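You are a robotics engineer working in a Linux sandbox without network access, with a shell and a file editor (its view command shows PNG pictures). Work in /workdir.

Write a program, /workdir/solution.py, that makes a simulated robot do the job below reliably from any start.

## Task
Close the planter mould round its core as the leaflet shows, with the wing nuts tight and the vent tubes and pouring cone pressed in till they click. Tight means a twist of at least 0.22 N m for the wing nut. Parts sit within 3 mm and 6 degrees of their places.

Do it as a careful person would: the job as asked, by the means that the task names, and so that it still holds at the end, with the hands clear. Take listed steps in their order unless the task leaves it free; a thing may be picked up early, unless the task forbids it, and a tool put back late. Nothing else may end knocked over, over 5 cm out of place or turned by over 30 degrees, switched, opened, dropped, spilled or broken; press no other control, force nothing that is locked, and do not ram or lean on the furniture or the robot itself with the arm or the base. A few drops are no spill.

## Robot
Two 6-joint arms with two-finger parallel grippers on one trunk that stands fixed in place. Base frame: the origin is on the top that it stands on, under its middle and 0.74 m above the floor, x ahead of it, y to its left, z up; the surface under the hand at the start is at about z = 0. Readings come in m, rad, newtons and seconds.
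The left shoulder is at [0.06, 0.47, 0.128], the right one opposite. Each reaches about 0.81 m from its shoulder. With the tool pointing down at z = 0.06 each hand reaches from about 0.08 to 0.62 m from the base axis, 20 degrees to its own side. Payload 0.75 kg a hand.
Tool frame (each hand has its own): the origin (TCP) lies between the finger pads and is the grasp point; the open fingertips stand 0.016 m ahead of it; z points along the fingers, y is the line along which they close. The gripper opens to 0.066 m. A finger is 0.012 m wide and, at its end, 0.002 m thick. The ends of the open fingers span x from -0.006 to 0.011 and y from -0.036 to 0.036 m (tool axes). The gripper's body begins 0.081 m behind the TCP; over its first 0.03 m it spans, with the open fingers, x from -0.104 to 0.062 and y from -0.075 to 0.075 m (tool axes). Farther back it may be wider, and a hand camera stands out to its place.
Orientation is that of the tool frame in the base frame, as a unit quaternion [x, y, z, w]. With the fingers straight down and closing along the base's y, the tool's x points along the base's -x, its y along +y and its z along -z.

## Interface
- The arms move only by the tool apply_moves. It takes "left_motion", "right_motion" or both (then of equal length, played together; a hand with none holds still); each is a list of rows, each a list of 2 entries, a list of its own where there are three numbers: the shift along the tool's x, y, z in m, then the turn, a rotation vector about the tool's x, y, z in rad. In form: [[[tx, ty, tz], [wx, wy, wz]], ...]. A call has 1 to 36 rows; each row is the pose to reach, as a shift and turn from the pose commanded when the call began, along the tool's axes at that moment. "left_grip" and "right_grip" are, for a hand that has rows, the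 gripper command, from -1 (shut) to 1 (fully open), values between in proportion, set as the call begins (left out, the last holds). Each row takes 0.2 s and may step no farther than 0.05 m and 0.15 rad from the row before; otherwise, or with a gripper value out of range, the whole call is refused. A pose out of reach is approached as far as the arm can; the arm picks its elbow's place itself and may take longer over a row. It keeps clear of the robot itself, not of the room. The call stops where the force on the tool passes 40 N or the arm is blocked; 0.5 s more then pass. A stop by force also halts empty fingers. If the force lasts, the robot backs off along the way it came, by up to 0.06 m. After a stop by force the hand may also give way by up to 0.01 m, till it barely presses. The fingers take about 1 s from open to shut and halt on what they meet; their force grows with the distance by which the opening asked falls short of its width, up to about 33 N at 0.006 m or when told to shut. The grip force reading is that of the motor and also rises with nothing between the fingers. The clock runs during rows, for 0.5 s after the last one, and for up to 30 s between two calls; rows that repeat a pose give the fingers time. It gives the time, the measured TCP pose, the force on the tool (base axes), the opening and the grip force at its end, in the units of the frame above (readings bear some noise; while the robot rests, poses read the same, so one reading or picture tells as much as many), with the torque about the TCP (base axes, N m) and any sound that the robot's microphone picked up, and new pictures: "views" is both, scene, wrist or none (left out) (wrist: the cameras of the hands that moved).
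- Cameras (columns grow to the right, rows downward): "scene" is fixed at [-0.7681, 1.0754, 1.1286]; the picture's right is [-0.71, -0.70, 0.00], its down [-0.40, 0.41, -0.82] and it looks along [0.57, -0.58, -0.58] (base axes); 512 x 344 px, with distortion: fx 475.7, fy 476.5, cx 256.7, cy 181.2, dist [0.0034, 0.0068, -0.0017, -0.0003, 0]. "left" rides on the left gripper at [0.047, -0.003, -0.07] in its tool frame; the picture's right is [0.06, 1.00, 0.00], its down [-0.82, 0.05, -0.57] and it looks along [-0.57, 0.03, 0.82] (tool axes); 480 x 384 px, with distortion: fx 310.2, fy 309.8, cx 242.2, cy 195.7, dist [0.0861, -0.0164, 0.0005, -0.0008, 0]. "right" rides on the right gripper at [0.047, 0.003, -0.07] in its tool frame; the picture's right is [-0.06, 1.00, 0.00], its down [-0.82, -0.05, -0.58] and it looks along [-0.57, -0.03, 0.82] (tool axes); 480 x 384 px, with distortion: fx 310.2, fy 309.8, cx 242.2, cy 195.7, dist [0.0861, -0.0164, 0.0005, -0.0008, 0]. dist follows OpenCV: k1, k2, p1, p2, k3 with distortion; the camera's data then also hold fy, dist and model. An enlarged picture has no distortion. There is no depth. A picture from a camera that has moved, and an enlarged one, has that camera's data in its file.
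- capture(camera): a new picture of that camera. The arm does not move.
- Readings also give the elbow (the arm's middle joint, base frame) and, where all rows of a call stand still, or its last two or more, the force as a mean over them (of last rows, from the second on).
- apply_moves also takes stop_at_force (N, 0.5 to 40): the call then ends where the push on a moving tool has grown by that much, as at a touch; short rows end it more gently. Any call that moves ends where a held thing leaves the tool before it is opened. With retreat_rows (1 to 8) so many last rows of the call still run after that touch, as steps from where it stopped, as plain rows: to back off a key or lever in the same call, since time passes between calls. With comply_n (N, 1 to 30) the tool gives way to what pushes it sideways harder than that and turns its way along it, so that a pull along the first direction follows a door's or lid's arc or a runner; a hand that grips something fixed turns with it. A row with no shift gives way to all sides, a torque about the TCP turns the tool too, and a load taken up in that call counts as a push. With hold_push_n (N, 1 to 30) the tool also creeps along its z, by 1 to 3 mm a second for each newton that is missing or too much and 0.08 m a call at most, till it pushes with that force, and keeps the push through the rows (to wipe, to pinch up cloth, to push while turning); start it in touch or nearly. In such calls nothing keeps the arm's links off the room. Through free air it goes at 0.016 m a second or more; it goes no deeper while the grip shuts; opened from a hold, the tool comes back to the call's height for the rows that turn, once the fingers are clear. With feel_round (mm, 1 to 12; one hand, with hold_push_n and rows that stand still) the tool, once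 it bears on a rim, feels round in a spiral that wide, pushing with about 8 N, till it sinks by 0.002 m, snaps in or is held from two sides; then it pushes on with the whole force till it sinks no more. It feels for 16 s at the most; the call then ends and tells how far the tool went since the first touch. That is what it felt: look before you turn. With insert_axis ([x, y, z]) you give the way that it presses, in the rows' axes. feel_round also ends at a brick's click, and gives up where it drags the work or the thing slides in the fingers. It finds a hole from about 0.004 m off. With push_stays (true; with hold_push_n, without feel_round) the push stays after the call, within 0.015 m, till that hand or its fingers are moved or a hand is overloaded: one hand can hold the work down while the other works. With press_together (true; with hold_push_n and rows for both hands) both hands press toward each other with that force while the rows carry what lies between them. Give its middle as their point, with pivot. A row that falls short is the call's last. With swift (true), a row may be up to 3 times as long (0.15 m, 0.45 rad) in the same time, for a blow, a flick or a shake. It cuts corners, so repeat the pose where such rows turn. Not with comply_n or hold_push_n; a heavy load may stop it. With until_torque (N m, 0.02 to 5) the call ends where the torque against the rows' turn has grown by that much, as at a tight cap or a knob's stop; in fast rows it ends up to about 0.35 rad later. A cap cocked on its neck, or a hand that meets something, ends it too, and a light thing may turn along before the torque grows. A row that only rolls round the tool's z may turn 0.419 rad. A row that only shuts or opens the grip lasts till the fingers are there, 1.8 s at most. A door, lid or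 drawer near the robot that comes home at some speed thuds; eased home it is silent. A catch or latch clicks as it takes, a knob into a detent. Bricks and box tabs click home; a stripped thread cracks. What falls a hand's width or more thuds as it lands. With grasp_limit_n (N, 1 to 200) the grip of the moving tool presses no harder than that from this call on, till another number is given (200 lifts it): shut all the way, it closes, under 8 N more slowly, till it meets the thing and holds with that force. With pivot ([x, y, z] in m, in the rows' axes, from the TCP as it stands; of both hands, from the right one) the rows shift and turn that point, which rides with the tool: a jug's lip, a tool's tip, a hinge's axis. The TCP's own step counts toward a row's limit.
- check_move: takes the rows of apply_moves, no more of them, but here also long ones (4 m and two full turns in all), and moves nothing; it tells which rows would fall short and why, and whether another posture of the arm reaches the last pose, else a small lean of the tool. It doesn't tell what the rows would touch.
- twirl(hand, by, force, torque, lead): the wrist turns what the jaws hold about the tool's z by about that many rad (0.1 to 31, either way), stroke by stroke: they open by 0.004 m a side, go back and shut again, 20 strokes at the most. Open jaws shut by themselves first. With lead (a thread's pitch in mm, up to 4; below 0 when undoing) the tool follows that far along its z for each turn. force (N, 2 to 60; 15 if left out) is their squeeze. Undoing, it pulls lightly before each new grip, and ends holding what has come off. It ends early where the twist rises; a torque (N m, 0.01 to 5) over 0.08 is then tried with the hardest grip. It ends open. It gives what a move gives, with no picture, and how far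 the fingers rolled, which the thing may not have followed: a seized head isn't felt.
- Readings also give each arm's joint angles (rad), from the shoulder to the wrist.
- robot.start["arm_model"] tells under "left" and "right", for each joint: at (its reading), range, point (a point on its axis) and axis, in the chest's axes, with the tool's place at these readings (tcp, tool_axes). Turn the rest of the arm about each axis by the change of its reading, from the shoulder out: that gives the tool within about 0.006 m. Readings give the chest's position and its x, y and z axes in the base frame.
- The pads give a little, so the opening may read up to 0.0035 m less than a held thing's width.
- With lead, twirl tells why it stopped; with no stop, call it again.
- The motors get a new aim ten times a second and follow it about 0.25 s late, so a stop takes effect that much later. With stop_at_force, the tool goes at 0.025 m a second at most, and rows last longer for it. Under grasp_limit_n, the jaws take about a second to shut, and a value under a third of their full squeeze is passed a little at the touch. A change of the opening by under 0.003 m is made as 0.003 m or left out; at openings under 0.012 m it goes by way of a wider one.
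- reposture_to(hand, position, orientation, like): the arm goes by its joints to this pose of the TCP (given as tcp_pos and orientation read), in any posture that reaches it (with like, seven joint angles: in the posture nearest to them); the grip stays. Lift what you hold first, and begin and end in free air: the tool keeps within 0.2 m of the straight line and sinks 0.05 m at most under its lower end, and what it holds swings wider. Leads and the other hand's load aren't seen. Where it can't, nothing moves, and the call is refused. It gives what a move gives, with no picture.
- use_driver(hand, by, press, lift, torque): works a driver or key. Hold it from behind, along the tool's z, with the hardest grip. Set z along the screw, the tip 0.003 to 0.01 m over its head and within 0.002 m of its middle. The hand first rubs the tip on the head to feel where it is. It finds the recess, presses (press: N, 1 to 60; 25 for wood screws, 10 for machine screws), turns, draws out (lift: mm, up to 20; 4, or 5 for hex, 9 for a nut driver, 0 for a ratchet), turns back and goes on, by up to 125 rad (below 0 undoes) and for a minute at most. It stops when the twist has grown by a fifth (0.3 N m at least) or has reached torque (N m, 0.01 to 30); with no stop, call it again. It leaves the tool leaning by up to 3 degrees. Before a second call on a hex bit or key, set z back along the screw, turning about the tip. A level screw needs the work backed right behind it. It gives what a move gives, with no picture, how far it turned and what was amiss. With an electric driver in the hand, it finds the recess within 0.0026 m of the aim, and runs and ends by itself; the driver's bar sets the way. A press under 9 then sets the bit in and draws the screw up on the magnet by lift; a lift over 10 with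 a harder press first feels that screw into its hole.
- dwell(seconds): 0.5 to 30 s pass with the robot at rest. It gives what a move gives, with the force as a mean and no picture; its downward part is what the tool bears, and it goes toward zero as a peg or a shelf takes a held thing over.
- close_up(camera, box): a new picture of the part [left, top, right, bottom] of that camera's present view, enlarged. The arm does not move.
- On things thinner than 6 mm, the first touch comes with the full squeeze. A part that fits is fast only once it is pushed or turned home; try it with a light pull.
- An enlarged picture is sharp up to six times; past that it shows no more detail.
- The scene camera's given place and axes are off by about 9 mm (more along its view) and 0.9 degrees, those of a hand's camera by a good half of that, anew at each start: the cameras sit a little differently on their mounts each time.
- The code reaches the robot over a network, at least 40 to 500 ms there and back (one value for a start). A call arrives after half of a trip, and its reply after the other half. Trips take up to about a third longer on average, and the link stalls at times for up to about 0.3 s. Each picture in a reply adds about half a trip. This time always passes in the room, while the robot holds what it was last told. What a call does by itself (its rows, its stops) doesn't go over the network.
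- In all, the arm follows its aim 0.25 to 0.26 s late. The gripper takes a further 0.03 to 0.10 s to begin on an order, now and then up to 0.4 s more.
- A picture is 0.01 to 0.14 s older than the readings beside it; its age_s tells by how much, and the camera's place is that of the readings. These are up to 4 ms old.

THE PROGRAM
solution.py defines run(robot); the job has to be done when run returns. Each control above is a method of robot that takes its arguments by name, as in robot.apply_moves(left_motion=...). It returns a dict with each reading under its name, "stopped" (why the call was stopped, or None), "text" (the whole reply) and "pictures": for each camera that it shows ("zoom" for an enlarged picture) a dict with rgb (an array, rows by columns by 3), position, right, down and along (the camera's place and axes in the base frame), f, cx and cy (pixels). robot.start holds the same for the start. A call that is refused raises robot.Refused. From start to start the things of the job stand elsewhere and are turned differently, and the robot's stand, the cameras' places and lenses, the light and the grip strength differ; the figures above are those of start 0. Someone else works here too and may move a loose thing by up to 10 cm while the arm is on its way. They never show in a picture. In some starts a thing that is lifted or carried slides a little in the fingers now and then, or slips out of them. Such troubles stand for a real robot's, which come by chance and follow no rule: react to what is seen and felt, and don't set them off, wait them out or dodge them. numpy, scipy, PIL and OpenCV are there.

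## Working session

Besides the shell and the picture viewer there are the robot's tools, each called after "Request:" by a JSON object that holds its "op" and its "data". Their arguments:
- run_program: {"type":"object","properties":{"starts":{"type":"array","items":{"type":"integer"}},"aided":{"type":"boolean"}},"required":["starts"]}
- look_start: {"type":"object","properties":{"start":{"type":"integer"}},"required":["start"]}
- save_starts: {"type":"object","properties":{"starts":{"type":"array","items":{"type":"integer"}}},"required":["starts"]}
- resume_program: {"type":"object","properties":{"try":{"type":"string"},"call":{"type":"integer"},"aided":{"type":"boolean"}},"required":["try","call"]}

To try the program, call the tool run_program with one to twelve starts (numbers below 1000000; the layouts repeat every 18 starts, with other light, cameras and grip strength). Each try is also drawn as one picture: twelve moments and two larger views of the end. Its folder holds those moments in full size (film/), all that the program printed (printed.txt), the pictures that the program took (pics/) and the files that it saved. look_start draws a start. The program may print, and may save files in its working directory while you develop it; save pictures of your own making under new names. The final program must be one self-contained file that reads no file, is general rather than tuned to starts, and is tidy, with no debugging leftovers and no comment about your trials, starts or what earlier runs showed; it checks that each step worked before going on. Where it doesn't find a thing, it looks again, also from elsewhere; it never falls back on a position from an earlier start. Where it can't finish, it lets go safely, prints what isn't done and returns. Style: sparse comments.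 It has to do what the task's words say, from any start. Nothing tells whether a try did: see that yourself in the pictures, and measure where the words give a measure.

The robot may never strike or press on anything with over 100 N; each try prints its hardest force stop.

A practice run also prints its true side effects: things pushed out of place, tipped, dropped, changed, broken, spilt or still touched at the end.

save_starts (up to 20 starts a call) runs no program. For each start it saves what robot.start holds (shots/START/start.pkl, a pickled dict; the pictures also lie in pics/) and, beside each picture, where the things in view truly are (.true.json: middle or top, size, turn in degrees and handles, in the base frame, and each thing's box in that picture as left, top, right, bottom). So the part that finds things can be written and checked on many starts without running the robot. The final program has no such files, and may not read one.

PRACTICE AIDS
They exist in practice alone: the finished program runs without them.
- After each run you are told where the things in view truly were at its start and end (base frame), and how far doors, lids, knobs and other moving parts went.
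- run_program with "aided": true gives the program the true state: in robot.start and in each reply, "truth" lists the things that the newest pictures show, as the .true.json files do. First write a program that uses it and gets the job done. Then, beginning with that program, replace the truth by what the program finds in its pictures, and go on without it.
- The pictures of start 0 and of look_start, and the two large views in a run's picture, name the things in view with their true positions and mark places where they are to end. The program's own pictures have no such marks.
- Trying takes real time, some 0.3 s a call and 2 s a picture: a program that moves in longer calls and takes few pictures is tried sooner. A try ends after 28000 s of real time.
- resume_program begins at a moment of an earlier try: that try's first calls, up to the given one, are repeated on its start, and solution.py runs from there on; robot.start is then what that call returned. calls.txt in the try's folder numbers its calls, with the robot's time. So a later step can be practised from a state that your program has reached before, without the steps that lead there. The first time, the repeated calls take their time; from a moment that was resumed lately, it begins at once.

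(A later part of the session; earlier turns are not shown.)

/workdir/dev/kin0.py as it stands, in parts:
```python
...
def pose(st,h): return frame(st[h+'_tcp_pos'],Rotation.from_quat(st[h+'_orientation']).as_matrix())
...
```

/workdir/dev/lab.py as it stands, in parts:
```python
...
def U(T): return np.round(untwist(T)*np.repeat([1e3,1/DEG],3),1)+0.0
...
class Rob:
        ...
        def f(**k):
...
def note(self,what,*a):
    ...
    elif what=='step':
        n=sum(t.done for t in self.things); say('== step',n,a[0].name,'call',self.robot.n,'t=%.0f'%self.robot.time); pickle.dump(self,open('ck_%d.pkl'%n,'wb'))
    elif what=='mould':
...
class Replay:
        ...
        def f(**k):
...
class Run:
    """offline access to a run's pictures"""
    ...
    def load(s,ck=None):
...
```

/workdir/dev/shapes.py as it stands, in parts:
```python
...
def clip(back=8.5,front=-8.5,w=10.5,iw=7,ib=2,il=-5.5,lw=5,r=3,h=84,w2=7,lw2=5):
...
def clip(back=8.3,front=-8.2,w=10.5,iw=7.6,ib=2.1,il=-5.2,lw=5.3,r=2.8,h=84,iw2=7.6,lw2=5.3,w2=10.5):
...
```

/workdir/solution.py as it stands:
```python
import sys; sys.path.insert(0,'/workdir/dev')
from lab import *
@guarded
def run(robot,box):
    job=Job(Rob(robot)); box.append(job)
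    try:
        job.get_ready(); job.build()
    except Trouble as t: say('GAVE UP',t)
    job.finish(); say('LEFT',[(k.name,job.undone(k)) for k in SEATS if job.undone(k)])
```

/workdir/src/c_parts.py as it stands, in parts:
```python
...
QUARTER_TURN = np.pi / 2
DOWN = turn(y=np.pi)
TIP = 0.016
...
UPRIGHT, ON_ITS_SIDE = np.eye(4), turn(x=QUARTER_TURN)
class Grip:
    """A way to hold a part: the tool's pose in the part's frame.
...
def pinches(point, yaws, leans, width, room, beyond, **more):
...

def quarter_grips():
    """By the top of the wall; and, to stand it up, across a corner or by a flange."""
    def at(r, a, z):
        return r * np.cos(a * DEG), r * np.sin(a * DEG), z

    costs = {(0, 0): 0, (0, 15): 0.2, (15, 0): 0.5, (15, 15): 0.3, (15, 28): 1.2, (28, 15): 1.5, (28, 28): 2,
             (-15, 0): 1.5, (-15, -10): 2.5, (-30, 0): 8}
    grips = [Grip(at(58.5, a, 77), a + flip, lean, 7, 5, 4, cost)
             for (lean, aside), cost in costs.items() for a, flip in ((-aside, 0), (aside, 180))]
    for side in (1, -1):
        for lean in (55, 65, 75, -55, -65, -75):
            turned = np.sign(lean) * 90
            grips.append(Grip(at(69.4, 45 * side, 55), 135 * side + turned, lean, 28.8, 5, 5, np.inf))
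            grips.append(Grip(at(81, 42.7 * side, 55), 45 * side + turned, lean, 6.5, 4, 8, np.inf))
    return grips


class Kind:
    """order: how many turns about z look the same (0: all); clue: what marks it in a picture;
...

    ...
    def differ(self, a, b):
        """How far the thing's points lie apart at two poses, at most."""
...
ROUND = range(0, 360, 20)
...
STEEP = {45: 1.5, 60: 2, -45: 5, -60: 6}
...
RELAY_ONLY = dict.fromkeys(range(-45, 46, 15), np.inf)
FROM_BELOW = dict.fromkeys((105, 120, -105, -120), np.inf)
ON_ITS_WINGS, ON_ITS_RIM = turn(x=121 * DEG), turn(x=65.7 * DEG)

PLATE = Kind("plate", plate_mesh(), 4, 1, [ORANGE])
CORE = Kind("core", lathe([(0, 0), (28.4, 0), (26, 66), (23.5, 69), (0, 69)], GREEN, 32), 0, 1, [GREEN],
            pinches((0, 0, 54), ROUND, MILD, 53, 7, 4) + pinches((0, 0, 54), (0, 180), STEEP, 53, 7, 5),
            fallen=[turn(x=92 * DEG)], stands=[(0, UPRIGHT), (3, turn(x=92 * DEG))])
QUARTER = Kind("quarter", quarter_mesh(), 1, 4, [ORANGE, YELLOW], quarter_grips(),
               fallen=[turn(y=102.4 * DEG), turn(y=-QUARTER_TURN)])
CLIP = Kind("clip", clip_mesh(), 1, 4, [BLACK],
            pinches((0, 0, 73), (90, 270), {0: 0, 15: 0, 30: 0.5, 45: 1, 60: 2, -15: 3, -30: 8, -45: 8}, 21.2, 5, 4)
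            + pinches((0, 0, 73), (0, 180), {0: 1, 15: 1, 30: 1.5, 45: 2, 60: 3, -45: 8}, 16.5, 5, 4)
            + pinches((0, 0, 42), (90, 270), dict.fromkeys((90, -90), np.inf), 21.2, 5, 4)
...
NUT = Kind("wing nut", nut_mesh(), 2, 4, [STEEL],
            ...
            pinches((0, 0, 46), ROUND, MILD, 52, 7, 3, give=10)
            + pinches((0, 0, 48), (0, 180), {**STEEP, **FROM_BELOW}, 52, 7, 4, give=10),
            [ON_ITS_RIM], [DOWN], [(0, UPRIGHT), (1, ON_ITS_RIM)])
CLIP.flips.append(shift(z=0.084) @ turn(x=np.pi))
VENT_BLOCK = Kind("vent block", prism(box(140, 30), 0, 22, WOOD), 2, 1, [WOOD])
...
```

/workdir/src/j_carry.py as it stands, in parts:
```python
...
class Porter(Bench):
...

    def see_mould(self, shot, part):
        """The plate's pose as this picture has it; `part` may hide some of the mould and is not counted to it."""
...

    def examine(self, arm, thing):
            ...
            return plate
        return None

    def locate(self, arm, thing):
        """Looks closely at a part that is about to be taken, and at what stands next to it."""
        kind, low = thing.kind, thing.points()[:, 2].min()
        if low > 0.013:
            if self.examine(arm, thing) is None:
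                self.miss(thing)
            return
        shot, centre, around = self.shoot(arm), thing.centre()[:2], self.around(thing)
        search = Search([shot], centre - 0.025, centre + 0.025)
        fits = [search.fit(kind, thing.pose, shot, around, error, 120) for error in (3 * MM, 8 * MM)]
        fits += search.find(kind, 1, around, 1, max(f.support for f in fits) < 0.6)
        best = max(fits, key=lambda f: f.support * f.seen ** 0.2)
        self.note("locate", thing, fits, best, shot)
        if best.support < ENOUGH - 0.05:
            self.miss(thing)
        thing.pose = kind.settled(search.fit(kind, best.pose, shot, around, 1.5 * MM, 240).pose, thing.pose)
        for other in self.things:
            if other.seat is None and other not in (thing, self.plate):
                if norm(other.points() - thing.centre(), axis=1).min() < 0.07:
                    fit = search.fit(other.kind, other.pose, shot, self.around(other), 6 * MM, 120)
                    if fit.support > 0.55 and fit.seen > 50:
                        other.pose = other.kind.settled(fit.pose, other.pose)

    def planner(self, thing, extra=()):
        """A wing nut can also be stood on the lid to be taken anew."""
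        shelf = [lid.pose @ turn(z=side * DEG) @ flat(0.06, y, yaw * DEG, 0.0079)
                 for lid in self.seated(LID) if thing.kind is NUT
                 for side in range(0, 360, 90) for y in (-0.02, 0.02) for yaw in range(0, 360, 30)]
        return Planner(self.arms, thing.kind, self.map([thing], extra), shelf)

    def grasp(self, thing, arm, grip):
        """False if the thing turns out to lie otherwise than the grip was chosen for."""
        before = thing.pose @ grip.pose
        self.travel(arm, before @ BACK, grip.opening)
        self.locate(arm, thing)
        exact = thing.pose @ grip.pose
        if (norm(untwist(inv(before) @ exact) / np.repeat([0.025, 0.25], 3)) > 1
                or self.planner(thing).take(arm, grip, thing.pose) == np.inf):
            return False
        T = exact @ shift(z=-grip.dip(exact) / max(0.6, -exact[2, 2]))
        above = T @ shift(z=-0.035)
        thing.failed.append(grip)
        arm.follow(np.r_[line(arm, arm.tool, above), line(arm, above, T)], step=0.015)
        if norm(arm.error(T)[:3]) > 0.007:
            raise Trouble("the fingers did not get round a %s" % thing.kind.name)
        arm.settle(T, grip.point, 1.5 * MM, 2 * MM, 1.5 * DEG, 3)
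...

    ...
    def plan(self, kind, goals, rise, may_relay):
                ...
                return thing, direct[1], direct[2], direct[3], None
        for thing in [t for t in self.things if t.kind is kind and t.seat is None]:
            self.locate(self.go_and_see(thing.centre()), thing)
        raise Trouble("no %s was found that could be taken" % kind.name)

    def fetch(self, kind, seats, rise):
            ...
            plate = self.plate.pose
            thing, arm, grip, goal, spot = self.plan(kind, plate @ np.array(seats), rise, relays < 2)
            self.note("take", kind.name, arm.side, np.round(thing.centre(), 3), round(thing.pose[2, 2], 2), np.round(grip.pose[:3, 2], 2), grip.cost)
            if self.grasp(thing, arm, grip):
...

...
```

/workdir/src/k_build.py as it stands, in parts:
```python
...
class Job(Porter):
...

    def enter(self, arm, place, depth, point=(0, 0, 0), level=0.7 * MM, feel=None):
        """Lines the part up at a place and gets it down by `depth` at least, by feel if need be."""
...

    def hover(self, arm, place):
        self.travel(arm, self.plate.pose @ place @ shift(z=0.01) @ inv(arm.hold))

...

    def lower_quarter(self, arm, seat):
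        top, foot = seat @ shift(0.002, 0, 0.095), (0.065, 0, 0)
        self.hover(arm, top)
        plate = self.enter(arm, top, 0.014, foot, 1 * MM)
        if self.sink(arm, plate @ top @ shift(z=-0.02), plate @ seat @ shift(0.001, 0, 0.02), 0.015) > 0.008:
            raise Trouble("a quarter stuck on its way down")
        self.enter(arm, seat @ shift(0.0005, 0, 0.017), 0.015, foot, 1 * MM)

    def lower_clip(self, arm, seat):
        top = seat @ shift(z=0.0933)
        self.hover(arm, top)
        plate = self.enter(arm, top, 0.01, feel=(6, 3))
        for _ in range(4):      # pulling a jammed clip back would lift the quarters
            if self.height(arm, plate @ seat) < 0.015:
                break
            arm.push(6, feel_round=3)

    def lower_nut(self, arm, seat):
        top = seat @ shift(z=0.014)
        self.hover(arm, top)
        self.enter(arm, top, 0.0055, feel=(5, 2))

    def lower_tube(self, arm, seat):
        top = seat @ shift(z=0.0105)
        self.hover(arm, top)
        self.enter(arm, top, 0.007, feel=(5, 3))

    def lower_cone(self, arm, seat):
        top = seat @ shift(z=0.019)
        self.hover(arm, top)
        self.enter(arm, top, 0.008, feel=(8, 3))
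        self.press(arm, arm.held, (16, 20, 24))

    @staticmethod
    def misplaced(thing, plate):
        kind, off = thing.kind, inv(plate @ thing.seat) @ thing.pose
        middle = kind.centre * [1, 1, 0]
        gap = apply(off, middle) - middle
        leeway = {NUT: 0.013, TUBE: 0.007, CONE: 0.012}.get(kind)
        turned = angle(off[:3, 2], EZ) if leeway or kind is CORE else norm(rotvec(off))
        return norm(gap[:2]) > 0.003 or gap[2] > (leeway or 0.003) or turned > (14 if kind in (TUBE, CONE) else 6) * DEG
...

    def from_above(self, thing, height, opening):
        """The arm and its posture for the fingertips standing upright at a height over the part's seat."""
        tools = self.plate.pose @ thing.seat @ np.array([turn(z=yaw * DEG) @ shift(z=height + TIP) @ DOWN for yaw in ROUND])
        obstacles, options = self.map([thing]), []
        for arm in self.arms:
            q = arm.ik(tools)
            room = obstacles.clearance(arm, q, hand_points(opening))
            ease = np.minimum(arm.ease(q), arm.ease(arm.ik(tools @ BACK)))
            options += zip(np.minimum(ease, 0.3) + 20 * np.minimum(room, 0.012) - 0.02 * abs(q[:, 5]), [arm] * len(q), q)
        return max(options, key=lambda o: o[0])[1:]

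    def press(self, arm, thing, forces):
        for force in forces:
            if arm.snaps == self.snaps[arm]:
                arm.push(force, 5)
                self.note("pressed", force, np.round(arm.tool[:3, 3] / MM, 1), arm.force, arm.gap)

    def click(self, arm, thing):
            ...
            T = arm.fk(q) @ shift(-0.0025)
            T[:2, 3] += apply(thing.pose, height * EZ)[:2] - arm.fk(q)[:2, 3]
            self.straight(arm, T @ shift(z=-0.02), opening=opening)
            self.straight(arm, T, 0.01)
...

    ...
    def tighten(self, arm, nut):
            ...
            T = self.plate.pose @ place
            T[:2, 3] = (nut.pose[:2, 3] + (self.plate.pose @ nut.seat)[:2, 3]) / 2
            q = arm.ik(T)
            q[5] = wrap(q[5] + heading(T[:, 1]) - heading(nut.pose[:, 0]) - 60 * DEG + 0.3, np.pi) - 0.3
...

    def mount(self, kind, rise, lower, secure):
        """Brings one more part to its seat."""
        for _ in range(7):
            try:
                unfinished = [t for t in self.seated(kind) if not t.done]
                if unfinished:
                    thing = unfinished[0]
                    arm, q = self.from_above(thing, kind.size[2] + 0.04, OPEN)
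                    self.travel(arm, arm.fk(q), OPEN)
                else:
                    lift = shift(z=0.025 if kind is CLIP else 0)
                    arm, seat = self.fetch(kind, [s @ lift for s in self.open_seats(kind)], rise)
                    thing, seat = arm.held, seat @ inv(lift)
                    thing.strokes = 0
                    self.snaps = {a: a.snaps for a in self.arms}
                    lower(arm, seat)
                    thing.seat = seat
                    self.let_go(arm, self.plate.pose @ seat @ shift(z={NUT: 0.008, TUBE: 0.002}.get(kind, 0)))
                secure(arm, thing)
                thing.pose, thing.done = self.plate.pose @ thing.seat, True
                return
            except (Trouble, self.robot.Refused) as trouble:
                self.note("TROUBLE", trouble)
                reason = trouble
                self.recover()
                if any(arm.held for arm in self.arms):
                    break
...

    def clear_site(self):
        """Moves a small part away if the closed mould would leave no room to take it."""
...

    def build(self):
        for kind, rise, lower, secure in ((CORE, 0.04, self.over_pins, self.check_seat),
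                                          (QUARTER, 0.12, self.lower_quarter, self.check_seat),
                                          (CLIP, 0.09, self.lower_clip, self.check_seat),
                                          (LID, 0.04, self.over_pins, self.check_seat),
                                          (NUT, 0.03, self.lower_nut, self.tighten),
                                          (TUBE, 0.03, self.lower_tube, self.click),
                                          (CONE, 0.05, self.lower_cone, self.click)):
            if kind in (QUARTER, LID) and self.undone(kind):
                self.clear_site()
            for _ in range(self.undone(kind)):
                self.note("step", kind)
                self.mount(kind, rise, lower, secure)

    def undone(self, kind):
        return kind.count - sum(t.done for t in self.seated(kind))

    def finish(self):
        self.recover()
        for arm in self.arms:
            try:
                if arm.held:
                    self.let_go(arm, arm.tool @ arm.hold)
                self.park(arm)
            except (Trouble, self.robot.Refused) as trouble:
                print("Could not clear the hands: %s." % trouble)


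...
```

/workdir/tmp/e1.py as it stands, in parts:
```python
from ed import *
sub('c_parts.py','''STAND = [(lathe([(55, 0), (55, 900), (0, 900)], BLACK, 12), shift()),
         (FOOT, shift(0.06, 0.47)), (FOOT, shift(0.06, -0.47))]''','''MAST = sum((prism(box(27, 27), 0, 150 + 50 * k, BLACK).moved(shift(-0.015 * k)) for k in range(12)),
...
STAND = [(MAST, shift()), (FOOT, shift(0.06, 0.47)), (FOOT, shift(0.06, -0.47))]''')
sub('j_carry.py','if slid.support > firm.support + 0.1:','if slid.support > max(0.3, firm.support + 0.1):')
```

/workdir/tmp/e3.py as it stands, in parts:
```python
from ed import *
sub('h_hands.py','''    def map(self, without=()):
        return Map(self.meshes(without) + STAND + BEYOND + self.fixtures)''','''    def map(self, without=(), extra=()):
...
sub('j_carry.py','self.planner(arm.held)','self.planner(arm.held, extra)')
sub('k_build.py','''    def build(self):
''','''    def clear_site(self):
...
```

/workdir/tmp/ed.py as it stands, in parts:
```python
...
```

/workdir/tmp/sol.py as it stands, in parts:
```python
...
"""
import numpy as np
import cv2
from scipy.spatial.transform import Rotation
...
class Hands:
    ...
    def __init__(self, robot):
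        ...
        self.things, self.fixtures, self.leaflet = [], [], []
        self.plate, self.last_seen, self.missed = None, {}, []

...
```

```bash
cd /workdir && cat > tmp/e2.py <<'E'
from ed import *
# ---- grips for fallen parts
between('c_parts.py','def quarter_grips():','class Kind:','''def quarter_grips():
    """By the top of the wall; and, when it has fallen over, across a corner, by a flange or by the foot."""
    def at(r, a, z):
        return r * np.cos(a * DEG), r * np.sin(a * DEG), z

    costs = {(0, 0): 0, (0, 15): 0.2, (15, 0): 0.5, (15, 15): 0.3, (15, 28): 1.2, (28, 15): 1.5, (28, 28): 2,
             (-15, 0): 1.5, (-15, -10): 2.5, (-30, 0): 8}
    grips = [Grip(at(58.5, a, 77), a + flip, lean, 7, 5, 4, cost)
             for (lean, aside), cost in costs.items() for a, flip in ((-aside, 0), (aside, 180))]
    for side in (1, -1):
        for lean in (55, 65, 75, 90, 110, 130, -55, -65, -75, -90, -110, -130):
            turned, z = np.sign(lean) * 90, 55 if abs(lean) < 90 else 42
            grips.append(Grip(at(69.4, 45 * side, z), 135 * side + turned, lean, 28.8, 5, 5, np.inf))
            grips.append(Grip(at(81, 42.7 * side, z), 45 * side + turned, lean, 6.5, 4, 8, np.inf))
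    return grips + pinches((73, 0, 2.5), (0, 180), RELAY_ONLY, 5, 6, 5, rest=ON_ITS_FLANGES, give=3.5)


''')
sub('c_parts.py','''ON_ITS_WINGS, ON_ITS_RIM = turn(x=121 * DEG), turn(x=65.7 * DEG)
''','''ON_ITS_WINGS, ON_ITS_RIM = turn(x=121 * DEG), turn(x=65.7 * DEG)
ON_ITS_BACK, ON_ITS_FLANGES = turn(y=102.4 * DEG), turn(y=-QUARTER_TURN)
''')
sub('c_parts.py','''+ pinches((0, 0, 54), (0, 180), STEEP, 53, 7, 5),
''','''+ pinches((0, 0, 54), (0, 180), STEEP, 53, 7, 5)
            + pinches((0, 0, 42), (0, 180), RELAY_ONLY, 54, 6, 5, rest=ON_ITS_SIDE),
''')
sub('c_parts.py','''               fallen=[turn(y=102.4 * DEG), turn(y=-QUARTER_TURN)])''','''               fallen=[ON_ITS_BACK, ON_ITS_FLANGES], stands=[(0, UPRIGHT), (5, ON_ITS_BACK), (5, ON_ITS_FLANGES)])''')
sub('c_parts.py','''52, 7, 4, give=10),
            [ON_ITS_RIM]''','''52, 7, 4, give=10)
            + pinches((0, 0, 9), (0, 180), dict.fromkeys((120, 135, -120, -135), np.inf), 16.5, 6, 3),
            [ON_ITS_RIM]''')

# ---- mould fit
between('j_carry.py','    def see_mould(','    def locate(','''    def mould(self, without=None):
        return sum((t.kind.mesh.moved(t.seat) for t in self.seated() if t is not without), PLATE.mesh)

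    def move_mould(self, pose, share, without=None):
        change = untwist(inv(self.plate.pose) @ pose) * [1, 1, 0, 0, 0, 1]
        self.plate.pose = self.plate.pose @ twist(change * share)
        for thing in self.seated():
            if thing is not without:
                thing.pose = self.plate.pose @ thing.seat

    def see_mould(self, shot, part):
        """The plate's pose as this picture has it; `part` may hide some of the mould and is not counted to it."""
        plate, mesh, fits = self.plate, self.mould(part), []
        for error in (2.5 * MM, 8 * MM):
            spread = np.array([0.6, 0.6, 0.4, 0.12, 0.12, 0.15]) * error / MM
            fit = Fit(mesh, plate.pose, [shot], frame(plate.centre()), spread, error,
                      [(part.kind.mesh, part.pose)], 300)
            self.note("mould", fit, shot)
            fits.append(fit)
            if fit.support > 0.4:
                break
        if fit.support < fits[0].support + 0.05:
            fit = fits[0]
        if fit.seen < 60:
            return fit.pose if fit.seen > 18 and fit.support > 0.4 else plate.pose
        if fit.support < 0.25:
            self.mould_lost = True
            raise Trouble("the mould was not where it had been")
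        self.move_mould(fit.pose, 0.3 if fit is fits[0] else 1, part)
        return fit.pose

    def find_mould(self):
        def fit(guess, error, count):
            return Fit(mesh, guess, shots, frame(self.plate.centre()), (15, 15, 1, 0.3, 0.3, 12), error, count=count)

        mesh, shots = self.mould(), self.survey(self.plate.centre()[None], 0.42, 1)
        if shots:
            steps = np.linspace(-0.1, 0.1, 9)
            best = max((fit(shift(x, y) @ self.plate.pose, 14 * MM, 80) for x in steps for y in steps),
                       key=lambda f: f.support)
            best = fit(best.pose, 4 * MM, 300)
            self.note("found mould", best.support, U(inv(self.plate.pose) @ best.pose))
            if best.support > 0.35:
                self.move_mould(best.pose, 1)
        self.mould_lost = False

    def examine(self, arm, thing):
        """Looks at a part on the mould. Returns the plate's pose in that picture, or None if the part is not seen."""
        shot, before = self.shoot(arm, thing.points(), 0.035), inv(self.plate.pose) @ thing.pose
        plate = self.see_mould(shot, thing)
        guess = plate @ before
        around = [(m, plate @ inv(self.plate.pose) @ T) for m, T in self.around(thing)]
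        tilt = 1 if thing.kind in (CORE, QUARTER, LID) else 4
        fits = [Fit(thing.kind.mesh, guess, [shot], guess, k * np.array([1, 1, 2.5, tilt, tilt, 5]), k * 2 * MM, around)
                for k in (1, 3)]
        if thing.kind is NUT and fits[0].support < 0.5:
            fits += [Fit(NUT.mesh, guess @ turn(z=yaw * DEG), [shot], guess, (1, 1, 4, 2, 2, 20), 4 * MM, around)
                     for yaw in range(0, 180, 20)]
        if thing.kind is CLIP and thing.seat is not None and fits[0].support < 0.5:
            fits += [Fit(CLIP.mesh, plate @ thing.seat @ shift(z=z * MM), [shot], guess, (2, 2, 8, 4, 4, 8), 4 * MM, around)
                     for z in range(0, 85, 12)]
        fit = max(fits, key=lambda f: f.support - 0.06 * (f is not fits[0]))
        self.note("examine", thing, [fit] + fits[:2], shot, plate)
        if fit.support > 0.33:
            thing.pose = fit.pose
            return plate
        return None

''')
sub('h_hands.py','self.plate, self.last_seen, self.missed = None, {}, []','''self.plate, self.mould_lost, self.last_seen, self.missed = None, False, {}, []
        self.chance = np.random.default_rng(0)''')

# ---- approach
sub('j_carry.py','''        above = T @ shift(z=-0.035)
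        thing.failed.append(grip)
        arm.follow(np.r_[line(arm, arm.tool, above), line(arm, above, T)], step=0.015)
        if norm(arm.error(T)[:3]) > 0.007:
''','''        above = T @ shift(z=-0.028)
        thing.failed.append(grip)
        self.straight(arm, above, 0.015)
        arm.settle(above, grip.point, 2.5 * MM, 3 * MM, 2 * DEG, 2)
        arm.follow(line(arm, above, T), step=0.015)
        if norm(arm.error(T)[:3]) > 0.009:
''')

# ---- shove
sub('j_carry.py','''        for thing in [t for t in self.things if t.kind is kind and t.seat is None]:
            self.locate(self.go_and_see(thing.centre()), thing)
        raise Trouble("no %s was found that could be taken" % kind.name)
''','''        return None

    def shove(self, thing):
        """Pushes a part along towards more room, off its middle so that it turns."""
        P, hand, everything, others = thing.points(), hand_points(0), self.map(), self.map([thing])
        ring = np.array([[r * np.cos(a), r * np.sin(a), 0.015] for r in (0.06, 0.11) for a in range(19)])
        options = []
        for yaw in range(0, 360, 20):
            way = flat(*thing.centre()[:2], yaw * DEG, max(0, P[:, 2].min()))
            local, step = apply(inv(way), P), 0.04 * way[:3, 0]
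            if min(others.gaps(P + k * step + 0.003 * EZ).min() for k in (0.5, 1)) < 0.001:
                continue
            room = others.gaps(way[:3, 3] + step + ring).clip(0).mean()
            for y, roll in product(np.ptp(local[:, 1]) * np.array([-0.3, 0.3]), (0, np.pi)):
                x = local[abs(local[:, 1] - y) < 0.012, 0].min()
                ends = np.array([way @ shift(x + d, y, TIP + 0.004) @ turn(z=roll) @ DOWN for d in (-0.022, 0.035)])
                for arm in self.arms:
                    q = arm.ik(np.r_[ends, ends @ BACK])
                    if arm.ease(q).min() > 0.05 and min(everything.clearance(arm, q[:1], hand, 0.02).min(),
                                                        others.clearance(arm, q, hand, 0.02).min()) > 0.003:
                        options.append((room + self.chance.uniform(0, 0.005), arm, ends, step))
        if not options:
            raise Trouble("a %s lies where it cannot be taken" % thing.kind.name)
        _, arm, (start, end), step = max(options, key=lambda o: o[0])
        self.note("shove", thing.kind.name, arm.side, np.round(thing.centre(), 3), step)
        self.travel(arm, start @ BACK, 0)
        self.straight(arm, start, 0.015)
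        arm.settle(start, (0, 0, TIP), 3 * MM, 2 * MM, 2 * DEG, 2)
        arm.follow(line(arm, start, end), touching=True, step=0.005)
        self.straight(arm, frame(-0.3 * step) @ arm.tool @ BACK)
        thing.pose = frame(0.7 * step) @ thing.pose
        self.locate(self.go_and_see(thing.centre()), thing)

    def free_one(self, kind):
        """For when no part of a kind can be taken: looks at one again and, if it does lie so, shoves it."""
        loose = [t for t in self.things if t.kind is kind and t.seat is None]
        if not loose:
            raise Trouble("a %s was not found" % kind.name)
        thing = loose[self.chance.integers(len(loose))]
        before = thing.pose
        self.locate(self.go_and_see(thing.centre()), thing)
        if kind.differ(before, thing.pose) < 0.008:
            self.shove(thing)
''')
sub('j_carry.py','''            thing, arm, grip, goal, spot = self.plan(kind, plate @ np.array(seats), rise, relays < 2)
''','''            plan = self.plan(kind, plate @ np.array(seats), rise, relays < 2)
            if plan is None:
                self.free_one(kind)
                continue
            thing, arm, grip, goal, spot = plan
''')
sub('a_geom.py','import numpy as np\n','from itertools import product\n\nimport numpy as np\n')

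# ---- entering
between('k_build.py','    def enter(','    def hover(','''    def seen_in(self, arm, place, depth):
        """Whether the picture shows the held part that deep, and true, under a place."""
        plate = self.sight(arm, place)
        off = (inv(plate @ place) @ arm.tool @ arm.hold)[:3, 3]
        self.note("seen in", np.round(off / MM, 1))
        return off[2] < -depth and norm(off[:2]) < 0.0018

    def enter(self, arm, place, depth, point=(0, 0, 0), level=0.7 * MM, feel=None):
        """Lines the part up at a place and gets it down by `depth` at least, by feel if need be.

        Under the push the readings make the part seem up to 3 mm deeper than a picture shows it.
        """
        for attempt in range(5):
            plate = self.line_up(arm, place, point, level)
            start, lead = plate @ place, 0.007 if feel else depth + 0.004
            gone = lead - self.sink(arm, start, start @ shift(z=-lead), 0.004)
            if feel or gone < depth and attempt:
                force, width = feel or (8, 4)
                arm.push(force, feel_round=width + min(attempt, 3))
                gone = -self.height(arm, start)
            self.note("gone", round(gone / MM, 1), feel and gone < 0.03 and self.seen_in(arm, place, depth - 0.003))
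            if gone > depth and norm(arm.error(start @ inv(arm.hold), apply(arm.hold, point))[:2]) < 0.006:
                return plate
            if feel and gone > depth - 0.002 and self.seen_in(arm, place, depth - 0.003):
                return plate
            low = arm.tool
            self.straight(arm, shift(z=gone + 0.008) @ low, 0.01)
            if feel and arm.tool[2, 3] < low[2, 3] + 0.003:     # it has caught on
                self.straight(arm, low, 0.01, touching=True)
                return plate
            arm.sync()
        raise Trouble("the %s did not go in" % arm.held.kind.name)

''')
between('k_build.py','    def lower_quarter(','    def lower_cone(','''    def lower_quarter(self, arm, seat):
        """Between two others a quarter leans outward, so that its foot is behind the post before its flanges come
        down to the neighbours. With the foot against the post they have the most room."""
        def at(out, z, tilt):
            return seat @ shift(0.083 + out * MM, aside * MM, z * MM) @ turn(y=tilt * DEG) @ shift(-0.083)

        between, foot, inward, aside = len(self.seated(QUARTER)) > 1, (0.065, 0, 0), 0, 0
        lean = max([0] + [a for a in (8, 12) if between and len(self.usable(
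            arm, [self.plate.pose @ at(0, 105, a) @ inv(arm.hold)], self.map(), 0.002))])
        first, then = (0, 4.5) if lean else (2.4, 2.4) if between else (0.5, 0.5)
        self.hover(arm, at(first, 95, lean))
        for _ in range(4):
            way = [at(out, z, lean) for out, z in ((first - inward, 95), (first - inward, 87), (then, 86), (then, 76))]
            plate, hold = self.line_up(arm, way[0], foot, 1 * MM), arm.hold
            for a, b in zip(way, way[1:]):
                high = self.sink(arm, plate @ a, plate @ b, 0.004)
            self.sight(arm, way[-1])
            swung = rotvec(inv(hold) @ arm.hold)[0]
            self.note("swung", lean, round(swung / DEG, 1))
            if abs(swung) > 3 * DEG:
                aside -= 1.2 * np.sign(swung)
            elif high > 0.005:
                inward = 1.5 - inward
            else:
                break
            self.straight(arm, shift(z=0.028) @ arm.tool, 0.01)
            arm.sync()
        else:
            raise Trouble("a quarter did not go in")
        aside = 0
        if self.sink(arm, plate @ way[-1], plate @ at(1, 20, 0), 0.012) > 0.008:
            raise Trouble("a quarter stuck on its way down")
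        self.enter(arm, at(0.8, 17, 0), 0.0145, foot, 1 * MM)

    def lower_clip(self, arm, seat):
        top = seat @ shift(*-0.9 * MM * inv(arm.hold)[:2, 0], 0.0933)      # a clip looks farther from the camera than it is
        self.hover(arm, top)
        plate = self.enter(arm, top, 0.0135, feel=(6, 3))
        for _ in range(4):      # pulling a jammed clip back would lift the quarters
            if self.height(arm, plate @ seat) < 0.015:
                break
            arm.push(6, feel_round=3)

    def lower_nut(self, arm, seat):
        top = seat @ shift(z=0.014)
        self.hover(arm, top)
        self.enter(arm, top, 0.006, feel=(5, 2))

    def lower_tube(self, arm, seat):
        top = seat @ shift(z=0.0105)
        self.hover(arm, top)
        self.enter(arm, top, 0.0087, feel=(5, 4))

''')
sub('k_build.py','''            room = obstacles.clearance(arm, q, hand_points(opening))
''','''            room = obstacles.clearance(arm, q, hand_points(opening))
            if thing.kind is NUT:
                room[:] = room[abs(q[:, 5]) < 1.9].min()
''')
between('k_build.py','    def mount(','    def clear_site(','''    def mount(self, kind, rise, lower, secure):
        """Brings one more part to its seat, or finishes one that is there."""
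        unfinished = [t for t in self.seated(kind) if not t.done]
        if unfinished:
            thing = unfinished[0]
            arm, q = self.from_above(thing, kind.size[2] + 0.04, OPEN)
            self.travel(arm, shift(*(thing.centre() - thing.pose[:3, 3])[:2]) @ arm.fk(q), OPEN)
        else:
            lift = shift(z=0.025 if kind is CLIP else 0)
            arm, seat = self.fetch(kind, [s @ lift for s in self.open_seats(kind)], rise)
            thing, seat = arm.held, seat @ inv(lift)
            thing.strokes = 0
            self.snaps = {a: a.snaps for a in self.arms}
            try:
                lower(arm, seat)
            except Trouble:
                if not self.seated(CLIP):
                    for quarter in self.seated(QUARTER):
                        quarter.done = False
                raise
            thing.seat, pose = seat, self.plate.pose @ seat @ shift(z={NUT: 0.008, TUBE: 0.002}.get(kind, 0))
            self.let_go(arm, pose if self.height(arm, pose) < 0.025 else arm.tool @ arm.hold)
        secure(arm, thing)
        thing.pose, thing.done = self.plate.pose @ thing.seat, True

''')
between('k_build.py','    def build(','    def undone(','''    def build(self):
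        steps = ((CORE, 0.04, self.over_pins, self.check_seat),
                 (QUARTER, 0.12, self.lower_quarter, self.check_seat),
                 (CLIP, 0.09, self.lower_clip, self.check_seat),
                 (LID, 0.04, self.over_pins, self.check_seat),
                 (NUT, 0.03, self.lower_nut, self.tighten),
                 (TUBE, 0.03, self.lower_tube, self.click),
                 (CONE, 0.05, self.lower_cone, self.click))
        troubles = dict.fromkeys(SEATS, 0)
        while any(map(self.undone, SEATS)):
            step = next(step for step in steps if self.undone(step[0]))
            kind = step[0]
            self.note("step", kind)
            try:
                if self.mould_lost:
                    self.find_mould()
                if kind in (QUARTER, LID) and not self.seated(kind):
                    self.clear_site()
                self.mount(*step)
            except (Trouble, self.robot.Refused) as trouble:
                self.note("TROUBLE", trouble)
                troubles[kind] += 1
                self.recover()
                if troubles[kind] > 5 + 2 * kind.count or any(arm.held for arm in self.arms):
                    raise

''')
E
cd tmp && python e2.py && cd .. && sed -i "s/pickle.dump(self,open('ck_%d.pkl'%n,'wb'))/pickle.dump(self,open('ck_%d.pkl'%n if not os.path.exists('ck_%d.pkl'%n) else 'ck_%d_%d.pkl'%(n,self.robot.n),'wb'))/" dev/lab.py && python dev/build.py tmp/sol.py && cd dev && (timeout 550 python t_fall.py core,quarter 8 deep > /tmp/f1.txt 2>&1 &  timeout 550 python t_fall.py "pouring cone" 8 deep > /tmp/f2.txt 2>&1; wait); cat /tmp/f1.txt /tmp/f2.txt
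```

```text
tmp/sol.py 2248 lines; longest 124
core 0 up [0. 0. 1.] n 40 takes 1.00 plan 1.00 7s
core 1 up [ 0.    1.   -0.03] n 40 takes 0.95 plan 0.95 38s
quarter 0 up [0. 0. 1.] n 40 takes 1.00 plan 1.00 7s
quarter 1 up [-0.98  0.   -0.21] n 40 takes 0.72 plan 0.70 17s
quarter 2 up [1. 0. 0.] n 40 takes 1.00 plan 1.00 20s
pouring cone 0 up [0. 0. 1.] n 40 takes 1.00 plan 1.00 8s
pouring cone 1 up [0.   0.91 0.41] n 40 takes 0.95 plan 0.95 11s
pouring cone 2 up [-0.  0. -1.] n 40 takes 0.90 plan 0.00 72s
```

```bash
cd /workdir && cat > tmp/e3.py <<'E'
from ed import *
sub('c_parts.py','dict.fromkeys((120, 135, -120, -135), np.inf)','dict.fromkeys((112, -112), np.inf)')
sub('k_build.py','''            self.travel(arm, shift(*(thing.centre() - thing.pose[:3, 3])[:2]) @ arm.fk(q), OPEN)''','''            self.travel(arm, arm.fk(q), OPEN)''')
sub('k_build.py','''        tools = self.plate.pose @ thing.seat @ np.array([turn(z=yaw * DEG) @ shift(z=height + TIP) @ DOWN for yaw in ROUND])
''','''        spot = self.plate.pose @ thing.seat @ shift(*thing.kind.centre[:2], height + TIP)
        tools = np.array([spot @ turn(z=yaw * DEG) @ DOWN for yaw in ROUND])
''')
E
cd tmp && python e3.py && cd .. && python dev/build.py tmp/sol.py && python -m pyflakes tmp/sol.py; cd dev; cat > a_tmp.py <<'E'
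from lab import *
import lab
lab.say=lambda *a: print(*a)
r=Run('043_start31',4); job=r.job; job.chance=np.random.default_rng(0); job.mould_lost=False
job.note=lambda *a: print(a[0],*[x for x in a[1:] if not isinstance(x,(Shot,Fit))])
th=[t for t in job.things if t.kind is QUARTER and t.seat is None][0]
t0=time.time(); print(job.plan(QUARTER,job.plate.pose@np.array(job.open_seats(QUARTER)),.12,True) is not None,time.time()-t0)
class Stop(Exception): pass
def stop(*a,**k): raise Stop
job.travel=stop
t0=time.time()
try: job.shove(th)
except Stop: print('shove planned',time.time()-t0)
for t in job.seated(): a,q=job.from_above(t,t.kind.size[2]+.04,OPEN); print(a.side,q,a.fk(q)[:3,3])
# find_mould on an old picture
r=Run('043_start31',0); job=r.job; job.note=lambda *a: print(*a)
ns=[n for n in r.pics if r.by[n][0]=='close_up']
true=job.plate.pose.copy()
for n in ns[6:16]:
    sh=r.shot(n)
    if seeing([sh],job.plate.centre(),.5):
        job.survey=lambda *a:[sh]; job.plate.pose=shift(.06,-.04)@true@turn(z=.2); t0=time.time(); job.find_mould(); print(n,U(inv(true)@job.plate.pose),time.time()-t0); job.plate.pose=true
E
timeout 500 python a_tmp.py; timeout 300 python t_fall.py "pouring cone" 3 deep
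```

```text
tmp/sol.py 2249 lines; longest 124
plans [inf] [13]
relay (np.float64(20.2), 'left', array([212.4, 101.1, -38.9, -46.7, -80.9, -46.7]))
True 0.5865232944488525
shove quarter left [0.194 0.159 0.022] [-0.0306  0.0257  0.    ]
shove planned 0.14293265342712402
left [-0.9398  0.4694  1.1187 -0.      1.5534  0.059 ] [0.3484 0.0753 0.1638]
left [-1.0573  0.8119  0.516  -0.      1.8137  0.116 ] [ 0.3302 -0.0089  0.1638]
right [ 0.9941  1.0174  0.196   0.      1.9282 -0.0142] [0.3696 0.0058 0.1404]
left [-0.9516  1.0069  0.196  -0.      1.9388  0.0472] [0.3882 0.0097 0.1463]
found mould 0.7376473568741329 [-60.6  39.6  -0.5   0.1   0.  -11.3]
22 [-0.1  0.4  0.   0.   0.   0.1] 2.2661449909210205
pouring cone 0 up [0. 0. 1.] n 15 takes 1.00 plan 1.00 3s
pouring cone 1 up [0.   0.91 0.41] n 15 takes 0.93 plan 0.93 5s
pouring cone 2 up [-0.  0. -1.] n 15 takes 0.27 plan 0.00 6s
python3.13: No module named pyflakes
```

```bash
cd /workdir && cat > tmp/e4.py <<'E'
from ed import *
sub('k_build.py','''            arm, q = self.from_above(thing, kind.size[2] + 0.04, OPEN)
            self.travel(arm, arm.fk(q), OPEN)
''','''            arm = self.go_and_see(thing.centre())
''')
sub('k_build.py','''        spot = self.plate.pose @ thing.seat @ shift(*thing.kind.centre[:2], height + TIP)
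''','''        spot = self.plate.pose @ thing.seat @ shift(z=height + TIP)
''')
sub('c_parts.py','''
            + pinches((0, 0, 9), (0, 180), dict.fromkeys((112, -112), np.inf), 16.5, 6, 3),''','''
            + pinches((0, 0, 9), (0, 180), dict.fromkeys((115, 125, -115, -125), np.inf), 16.5, 6, 1),''')
E
cd tmp && python e4.py && cd ../dev; cat > t_above.py <<'E'
from lab import *
seen=set()
for f in sorted(glob.glob('/workdir/runs/0[34]*/ck_0.pkl'))[::-1]:
    s=int(f.split('start')[1].split('/')[0])
    if s in seen: continue
    seen.add(s)
    try: job=pickle.load(open(f,'rb'))
    except Exception as e: continue
    out=[]
    for kind,h,op,step in ((NUT,.009,.05,18),(TUBE,.0365,.027,18),(CONE,.04,.016,99)):
        for seat in SEATS[kind][::step]:
            th=Thing(kind,job.plate.pose@seat); th.seat=seat; job.things=[job.plate]
            arm,q=job.from_above(th,h,op)
            room=job.map([th]).clearance(arm,q[None],hand_points(op))[0]
            out.append('%s%5.2f/%5.2f/%2.0f'%(arm.side[0],arm.ease(q),arm.ease(arm.ik(arm.fk(q)@BACK)),room*1e3))
    print('%2d L%2d'%(s,s%18),U(job.plate.pose)[[0,1,5]],' '.join(out))
E
timeout 550 python t_above.py | sort -k2,3
```

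```text
 0 L 0 [176.9  84.2   6.1] l 0.85/ 0.67/18 l 0.77/ 0.69/17 l 0.71/ 0.54/17 l 0.67/ 0.49/17 l 0.73/ 0.55/26 l 0.78/ 0.60/26 l 0.75/ 0.57/26 l 0.68/ 0.50/26 l 0.69/ 0.51/26
 1 L 1 [243.4  21.9  12.1] l 0.79/ 0.61/18 l 0.83/ 0.65/17 r 0.76/ 0.58/17 r 0.58/ 0.38/18 l 0.61/ 0.41/26 l 0.72/ 0.54/26 r 0.54/ 0.33/26 r 0.58/ 0.38/26 l 0.58/ 0.37/26
 2 L 2 [289.9   4.7  -0.5] l 0.65/ 0.46/18 l 0.79/ 0.61/18 r 0.79/ 0.61/18 r 0.64/ 0.46/17 r 0.17/-0.20/26 l 0.63/ 0.44/26 l 0.58/ 0.37/26 r 0.62/ 0.43/26 l 0.42/ 0.02/26
21 L 3 [281.6  18.7  77. ] l 0.84/ 0.67/17 r 0.77/ 0.59/18 r 0.70/ 0.52/18 l 0.65/ 0.47/17 l 0.68/ 0.49/26 l 0.66/ 0.47/26 r 0.63/ 0.43/26 l 0.38/-0.05/26 l 0.54/ 0.28/26
22 L 4 [212.7   1.1  25.1] l 0.81/ 0.64/18 r 0.63/ 0.43/17 r 0.83/ 0.66/18 r 0.65/ 0.46/17 l 0.62/ 0.43/26 l 0.71/ 0.52/26 l 0.59/ 0.39/26 r 0.67/ 0.48/26 l 0.55/ 0.34/26
23 L 5 [245.5  94.6  -4. ] l 0.87/ 0.69/18 l 0.77/ 0.75/17 l 0.80/ 0.62/17 l 0.62/ 0.43/17 l 0.75/ 0.57/26 l 0.83/ 0.65/26 l 0.81/ 0.63/26 l 0.72/ 0.54/26 l 0.73/ 0.55/26
 6 L 6 [252.9  34.9  -6.3] l 0.68/ 0.50/18 l 0.79/ 0.61/17 r 0.72/ 0.55/18 r 0.64/ 0.45/18 l 0.52/ 0.32/26 l 0.65/ 0.47/26 l 0.62/ 0.44/26 r 0.57/ 0.37/26 l 0.53/ 0.33/26
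 7 L 7 [306.8  21.5  -3.3] l 0.63/ 0.44/17 l 0.79/ 0.61/18 r 0.77/ 0.59/18 r 0.54/ 0.29/18 r-0.20/-0.20/26 l 0.62/ 0.44/26 l 0.59/ 0.39/26 r 0.57/ 0.30/26 l 0.46/ 0.16/26
 8 L 8 [308.3   8.4   0. ] l 0.64/ 0.45/18 l 0.79/ 0.62/17 r 0.78/ 0.61/17 r 0.58/ 0.34/18 r-0.20/-0.20/26 l 0.62/ 0.43/26 l 0.57/ 0.36/26 r 0.60/ 0.40/26 l 0.37/-0.20/26
26 L 8 [308.2   7.2   0. ] l 0.63/ 0.44/18 l 0.79/ 0.61/17 r 0.79/ 0.61/18 r 0.58/ 0.35/18 r-0.15/-0.20/26 l 0.62/ 0.43/26 l 0.57/ 0.35/26 r 0.61/ 0.41/26 l 0.36/-0.20/26
27 L 9 [235.4  90.2   5. ] l 0.86/ 0.69/17 l 0.79/ 0.72/17 l 0.74/ 0.57/18 l 0.63/ 0.46/18 l 0.74/ 0.56/26 l 0.81/ 0.63/26 l 0.78/ 0.60/26 l 0.69/ 0.51/26 l 0.71/ 0.52/26
10 L10 [300.9  92.4  -2.1] l 0.81/ 0.64/17 l 0.87/ 0.74/17 l 0.75/ 0.57/18 l 0.37/-0.02/17 l 0.69/ 0.50/26 l 0.79/ 0.61/26 l 0.78/ 0.60/26 l 0.66/ 0.47/26 l 0.68/ 0.50/26
31 L13 [381.6  23.9 -12.2] l 0.04/-0.20/18 l 0.75/ 0.58/18 r 0.66/ 0.46/18 l-0.20/-0.20/26 l-0.20/-0.20/26 l 0.47/ 0.15/26 l 0.50/ 0.20/26 r 0.14/-0.20/26 l-0.05/-0.20/26
13 L13 [381.8  23.4  77.9] l 0.75/ 0.58/18 r 0.65/ 0.46/17 l-0.20/-0.20/26 l 0.02/-0.20/17 l 0.46/ 0.14/26 l 0.49/ 0.19/26 r 0.14/-0.20/26 l-0.20/-0.20/26 r-0.20/-0.20/26
33 L15 [279.6   5.1  -0.7] l 0.67/ 0.49/18 l 0.80/ 0.62/17 r 0.79/ 0.62/18 r 0.67/ 0.48/17 l 0.35/-0.20/26 l 0.64/ 0.46/26 l 0.59/ 0.39/26 r 0.63/ 0.44/26 l 0.47/ 0.12/26
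15 L15 [280.1   5.6  89.2] l 0.80/ 0.63/17 r 0.79/ 0.62/18 r 0.66/ 0.47/17 l 0.67/ 0.49/17 l 0.65/ 0.46/26 l 0.59/ 0.39/26 r 0.63/ 0.44/26 l 0.35/-0.20/26 l 0.47/ 0.12/26
34 L16 [223.5  85.5  -9.9] l 0.85/ 0.67/17 l 0.76/ 0.74/18 r 0.63/ 0.44/17 l 0.62/ 0.43/17 l 0.73/ 0.55/26 l 0.81/ 0.63/26 l 0.80/ 0.62/26 l 0.71/ 0.53/26 l 0.72/ 0.53/26
```

```bash
cd /workdir && cat > tmp/e5.py <<'E'
from ed import *
between('k_build.py','    def from_above(','    def press(','''    def from_above(self, thing, height, opening):
        """The arm and its posture for the fingertips at a height over the part's seat, as upright as reach allows."""
        def crowding(arm, q):
            rolls = np.linspace(-1.9, 1.9, 14) if thing.kind is NUT else q[5:]
            room = obstacles.clearance(arm, np.array([np.r_[q[:5], r] for r in rolls]), hand_points(opening)).min()
            return 20 * max(0, 0.012 - room)

        spot, obstacles, options = self.plate.pose @ thing.seat @ shift(z=height), self.map([thing]), []
        for arm, lean in product(self.arms, range(-20, 21, 4)):
            tools = np.array([spot @ turn(z=yaw * DEG) @ DOWN @ turn(y=lean * DEG) @ shift(z=-TIP) for yaw in ROUND])
            q = arm.ik(tools)
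            ease = np.minimum(arm.ease(q), 0.3) + np.minimum(arm.ease(arm.ik(tools @ BACK)), 0.15)
            options += zip(0.015 * abs(lean) + 0.02 * abs(q[:, 5]) - ease, [arm] * len(q), q)
        return cheapest(options, crowding)[1:]

''')
sub('k_build.py','''            T[:2, 3] += apply(thing.pose, height * EZ)[:2] - arm.fk(q)[:2, 3]
''','''            T[:2, 3] += (apply(thing.pose, height * EZ) - apply(arm.fk(q), TIP * EZ))[:2]
''')
sub('k_build.py','''            T[:2, 3] = (nut.pose[:2, 3] + (self.plate.pose @ nut.seat)[:2, 3]) / 2
''','''            T[:2, 3] = (nut.pose + self.plate.pose @ nut.seat)[:2, 3] / 2 - 0.008 * T[:2, 2]
''')
E
cd tmp && python e5.py && cd ../dev && sed -i "s|out.append('%s%5.2f/%5.2f/%2.0f'%(arm.side\[0\],|out.append('%s%2.0f %4.2f/%4.2f/%2.0f'%(arm.side[0],angle(arm.fk(q)[:3,2],-EZ)/DEG,|" t_above.py && timeout 550 python t_above.py | sort -k2,3 | grep -E "L 7|L 8|L13|L15|L 0|L10|L 4"; cat > flakes.py <<'E'
"""undefined names in the built file"""
import ast,sys,builtins,symtable
src=open(sys.argv[1]).read(); top=symtable.symtable(src,'x','exec')
G={s.get_name() for s in top.get_symbols() if s.is_assigned() or s.is_imported() or s.is_namespace()}|set(dir(builtins))
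used=set()
def walk(t):
    for s in t.get_symbols():
        if s.is_global() and s.is_referenced():
            used.add(s.get_name())
            if s.get_name() not in G: print('undefined',s.get_name(),'in',t.get_name())
        elif t.get_type()=='function' and s.is_local() and s.is_assigned() and not s.is_referenced() and s.get_name()!='_' and not any(c.get_name() and s.get_name() in [x.get_name() for x in c.get_symbols()] for c in t.get_children()): print('unused local',s.get_name(),'in',t.get_name())
    for c in t.get_children(): walk(c)
walk(top)
print('unused globals',sorted(G-set(dir(builtins))-used-{s.get_name() for s in top.get_symbols() if s.is_referenced()}))
tree=ast.parse(src); attrs={n.attr for n in ast.walk(tree) if isinstance(n,ast.Attribute) and isinstance(n.ctx,ast.Load)}
print('unused methods',[f.name for c in tree.body if isinstance(c,ast.ClassDef) for f in c.body if isinstance(f,ast.FunctionDef) and f.name not in attrs and f.name[0]!='_'])
print('unused attrs',sorted({n.attr for n in ast.walk(tree) if isinstance(n,ast.Attribute) and isinstance(n.ctx,ast.Store)}-attrs))
E
python build.py ../tmp/sol.py; python flakes.py ../tmp/sol.py
```

```text
 0 L 0 [176.9  84.2   6.1] l 0 0.85/0.67/18 l 0 0.77/0.69/17 l 4 0.68/0.50/17 r 0 0.47/0.19/17 l 0 0.73/0.55/26 l 0 0.78/0.60/26 l 0 0.75/0.57/26 l 0 0.68/0.50/26 l 0 0.69/0.51/26
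22 L 4 [212.7   1.1  25.1] l 0 0.81/0.64/18 r 0 0.63/0.43/17 r 0 0.83/0.66/18 r 0 0.65/0.46/17 l 0 0.62/0.43/26 l 0 0.71/0.52/26 l 0 0.59/0.39/26 r 0 0.67/0.48/26 l 0 0.55/0.34/26
 7 L 7 [306.8  21.5  -3.3] l 0 0.63/0.44/17 l 0 0.79/0.61/18 r 0 0.77/0.59/18 r 0 0.54/0.29/18 l 4 0.48/0.23/26 l 0 0.62/0.44/26 l 0 0.59/0.39/26 r 0 0.57/0.30/26 l 0 0.46/0.16/26
 8 L 8 [308.3   8.4   0. ] l 0 0.64/0.45/18 l 0 0.79/0.62/17 r 0 0.78/0.61/17 r 0 0.58/0.34/18 r 8 0.40/0.17/26 l 0 0.62/0.43/26 l 0 0.57/0.36/26 r 0 0.60/0.40/26 l 4 0.52/0.25/26
26 L 8 [308.2   7.2   0. ] l 0 0.63/0.44/18 l 0 0.79/0.61/17 r 0 0.79/0.61/18 r 0 0.58/0.35/18 r 8 0.41/0.19/26 l 0 0.62/0.43/26 l 0 0.57/0.35/26 r 0 0.61/0.41/26 l 4 0.51/0.24/26
10 L10 [300.9  92.4  -2.1] l 0 0.81/0.64/17 l 0 0.87/0.74/17 r 0 0.50/0.23/17 l 4 0.52/0.30/17 l 0 0.69/0.50/26 l 0 0.79/0.61/26 l 0 0.78/0.60/26 l 0 0.66/0.47/26 l 0 0.68/0.50/26
31 L13 [381.6  23.9 -12.2] l 8 0.46/0.28/17 l 0 0.75/0.58/18 r 0 0.66/0.46/18 r 8 0.51/0.34/17 l12 0.33/0.14/26 l 0 0.47/0.15/26 l 0 0.50/0.20/26 r 8 0.50/0.31/26 l 8 0.43/0.18/26
13 L13 [381.8  23.4  77.9] l 0 0.75/0.58/18 r 0 0.65/0.46/17 r 8 0.50/0.34/18 l 8 0.45/0.27/17 l 0 0.46/0.14/26 l 0 0.49/0.19/26 r 8 0.50/0.31/26 l12 0.33/0.12/26 l 8 0.42/0.16/26
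33 L15 [279.6   5.1  -0.7] l 0 0.67/0.49/18 l 0 0.80/0.62/17 r 0 0.79/0.62/18 r 0 0.67/0.48/17 l 4 0.50/0.25/26 l 0 0.64/0.46/26 l 0 0.59/0.39/26 r 0 0.63/0.44/26 l 0 0.47/0.12/26
15 L15 [280.1   5.6  89.2] l 0 0.80/0.63/17 r 0 0.79/0.62/18 r 0 0.66/0.47/17 l 0 0.67/0.49/17 l 0 0.65/0.46/26 l 0 0.59/0.39/26 r 0 0.63/0.44/26 l 4 0.50/0.25/26 l 0 0.47/0.12/26
../tmp/sol.py 2249 lines; longest 124
unused local a in lathe
unused local offset in roll
unused local error in __init__
unused local share in __init__
unused local cameras in residuals
unused local C in silhouette
unused local score in votes
unused local centre in variants
unused local scatter in variants
unused local maps in find
unused local scores in find
unused local near in find
unused local held in meshes
unused local pose in place_leaflet
unused local guess in examine
unused local around in examine
unused local tilt in examine
unused local roll in shove
unused local x in shove
unused local trouble in recover
unused local spot in from_above
unused local trouble in build
unused globals ['k', 'run']
unused methods []
unused attrs ['force', 'misfit', 'squeeze', 't']
```

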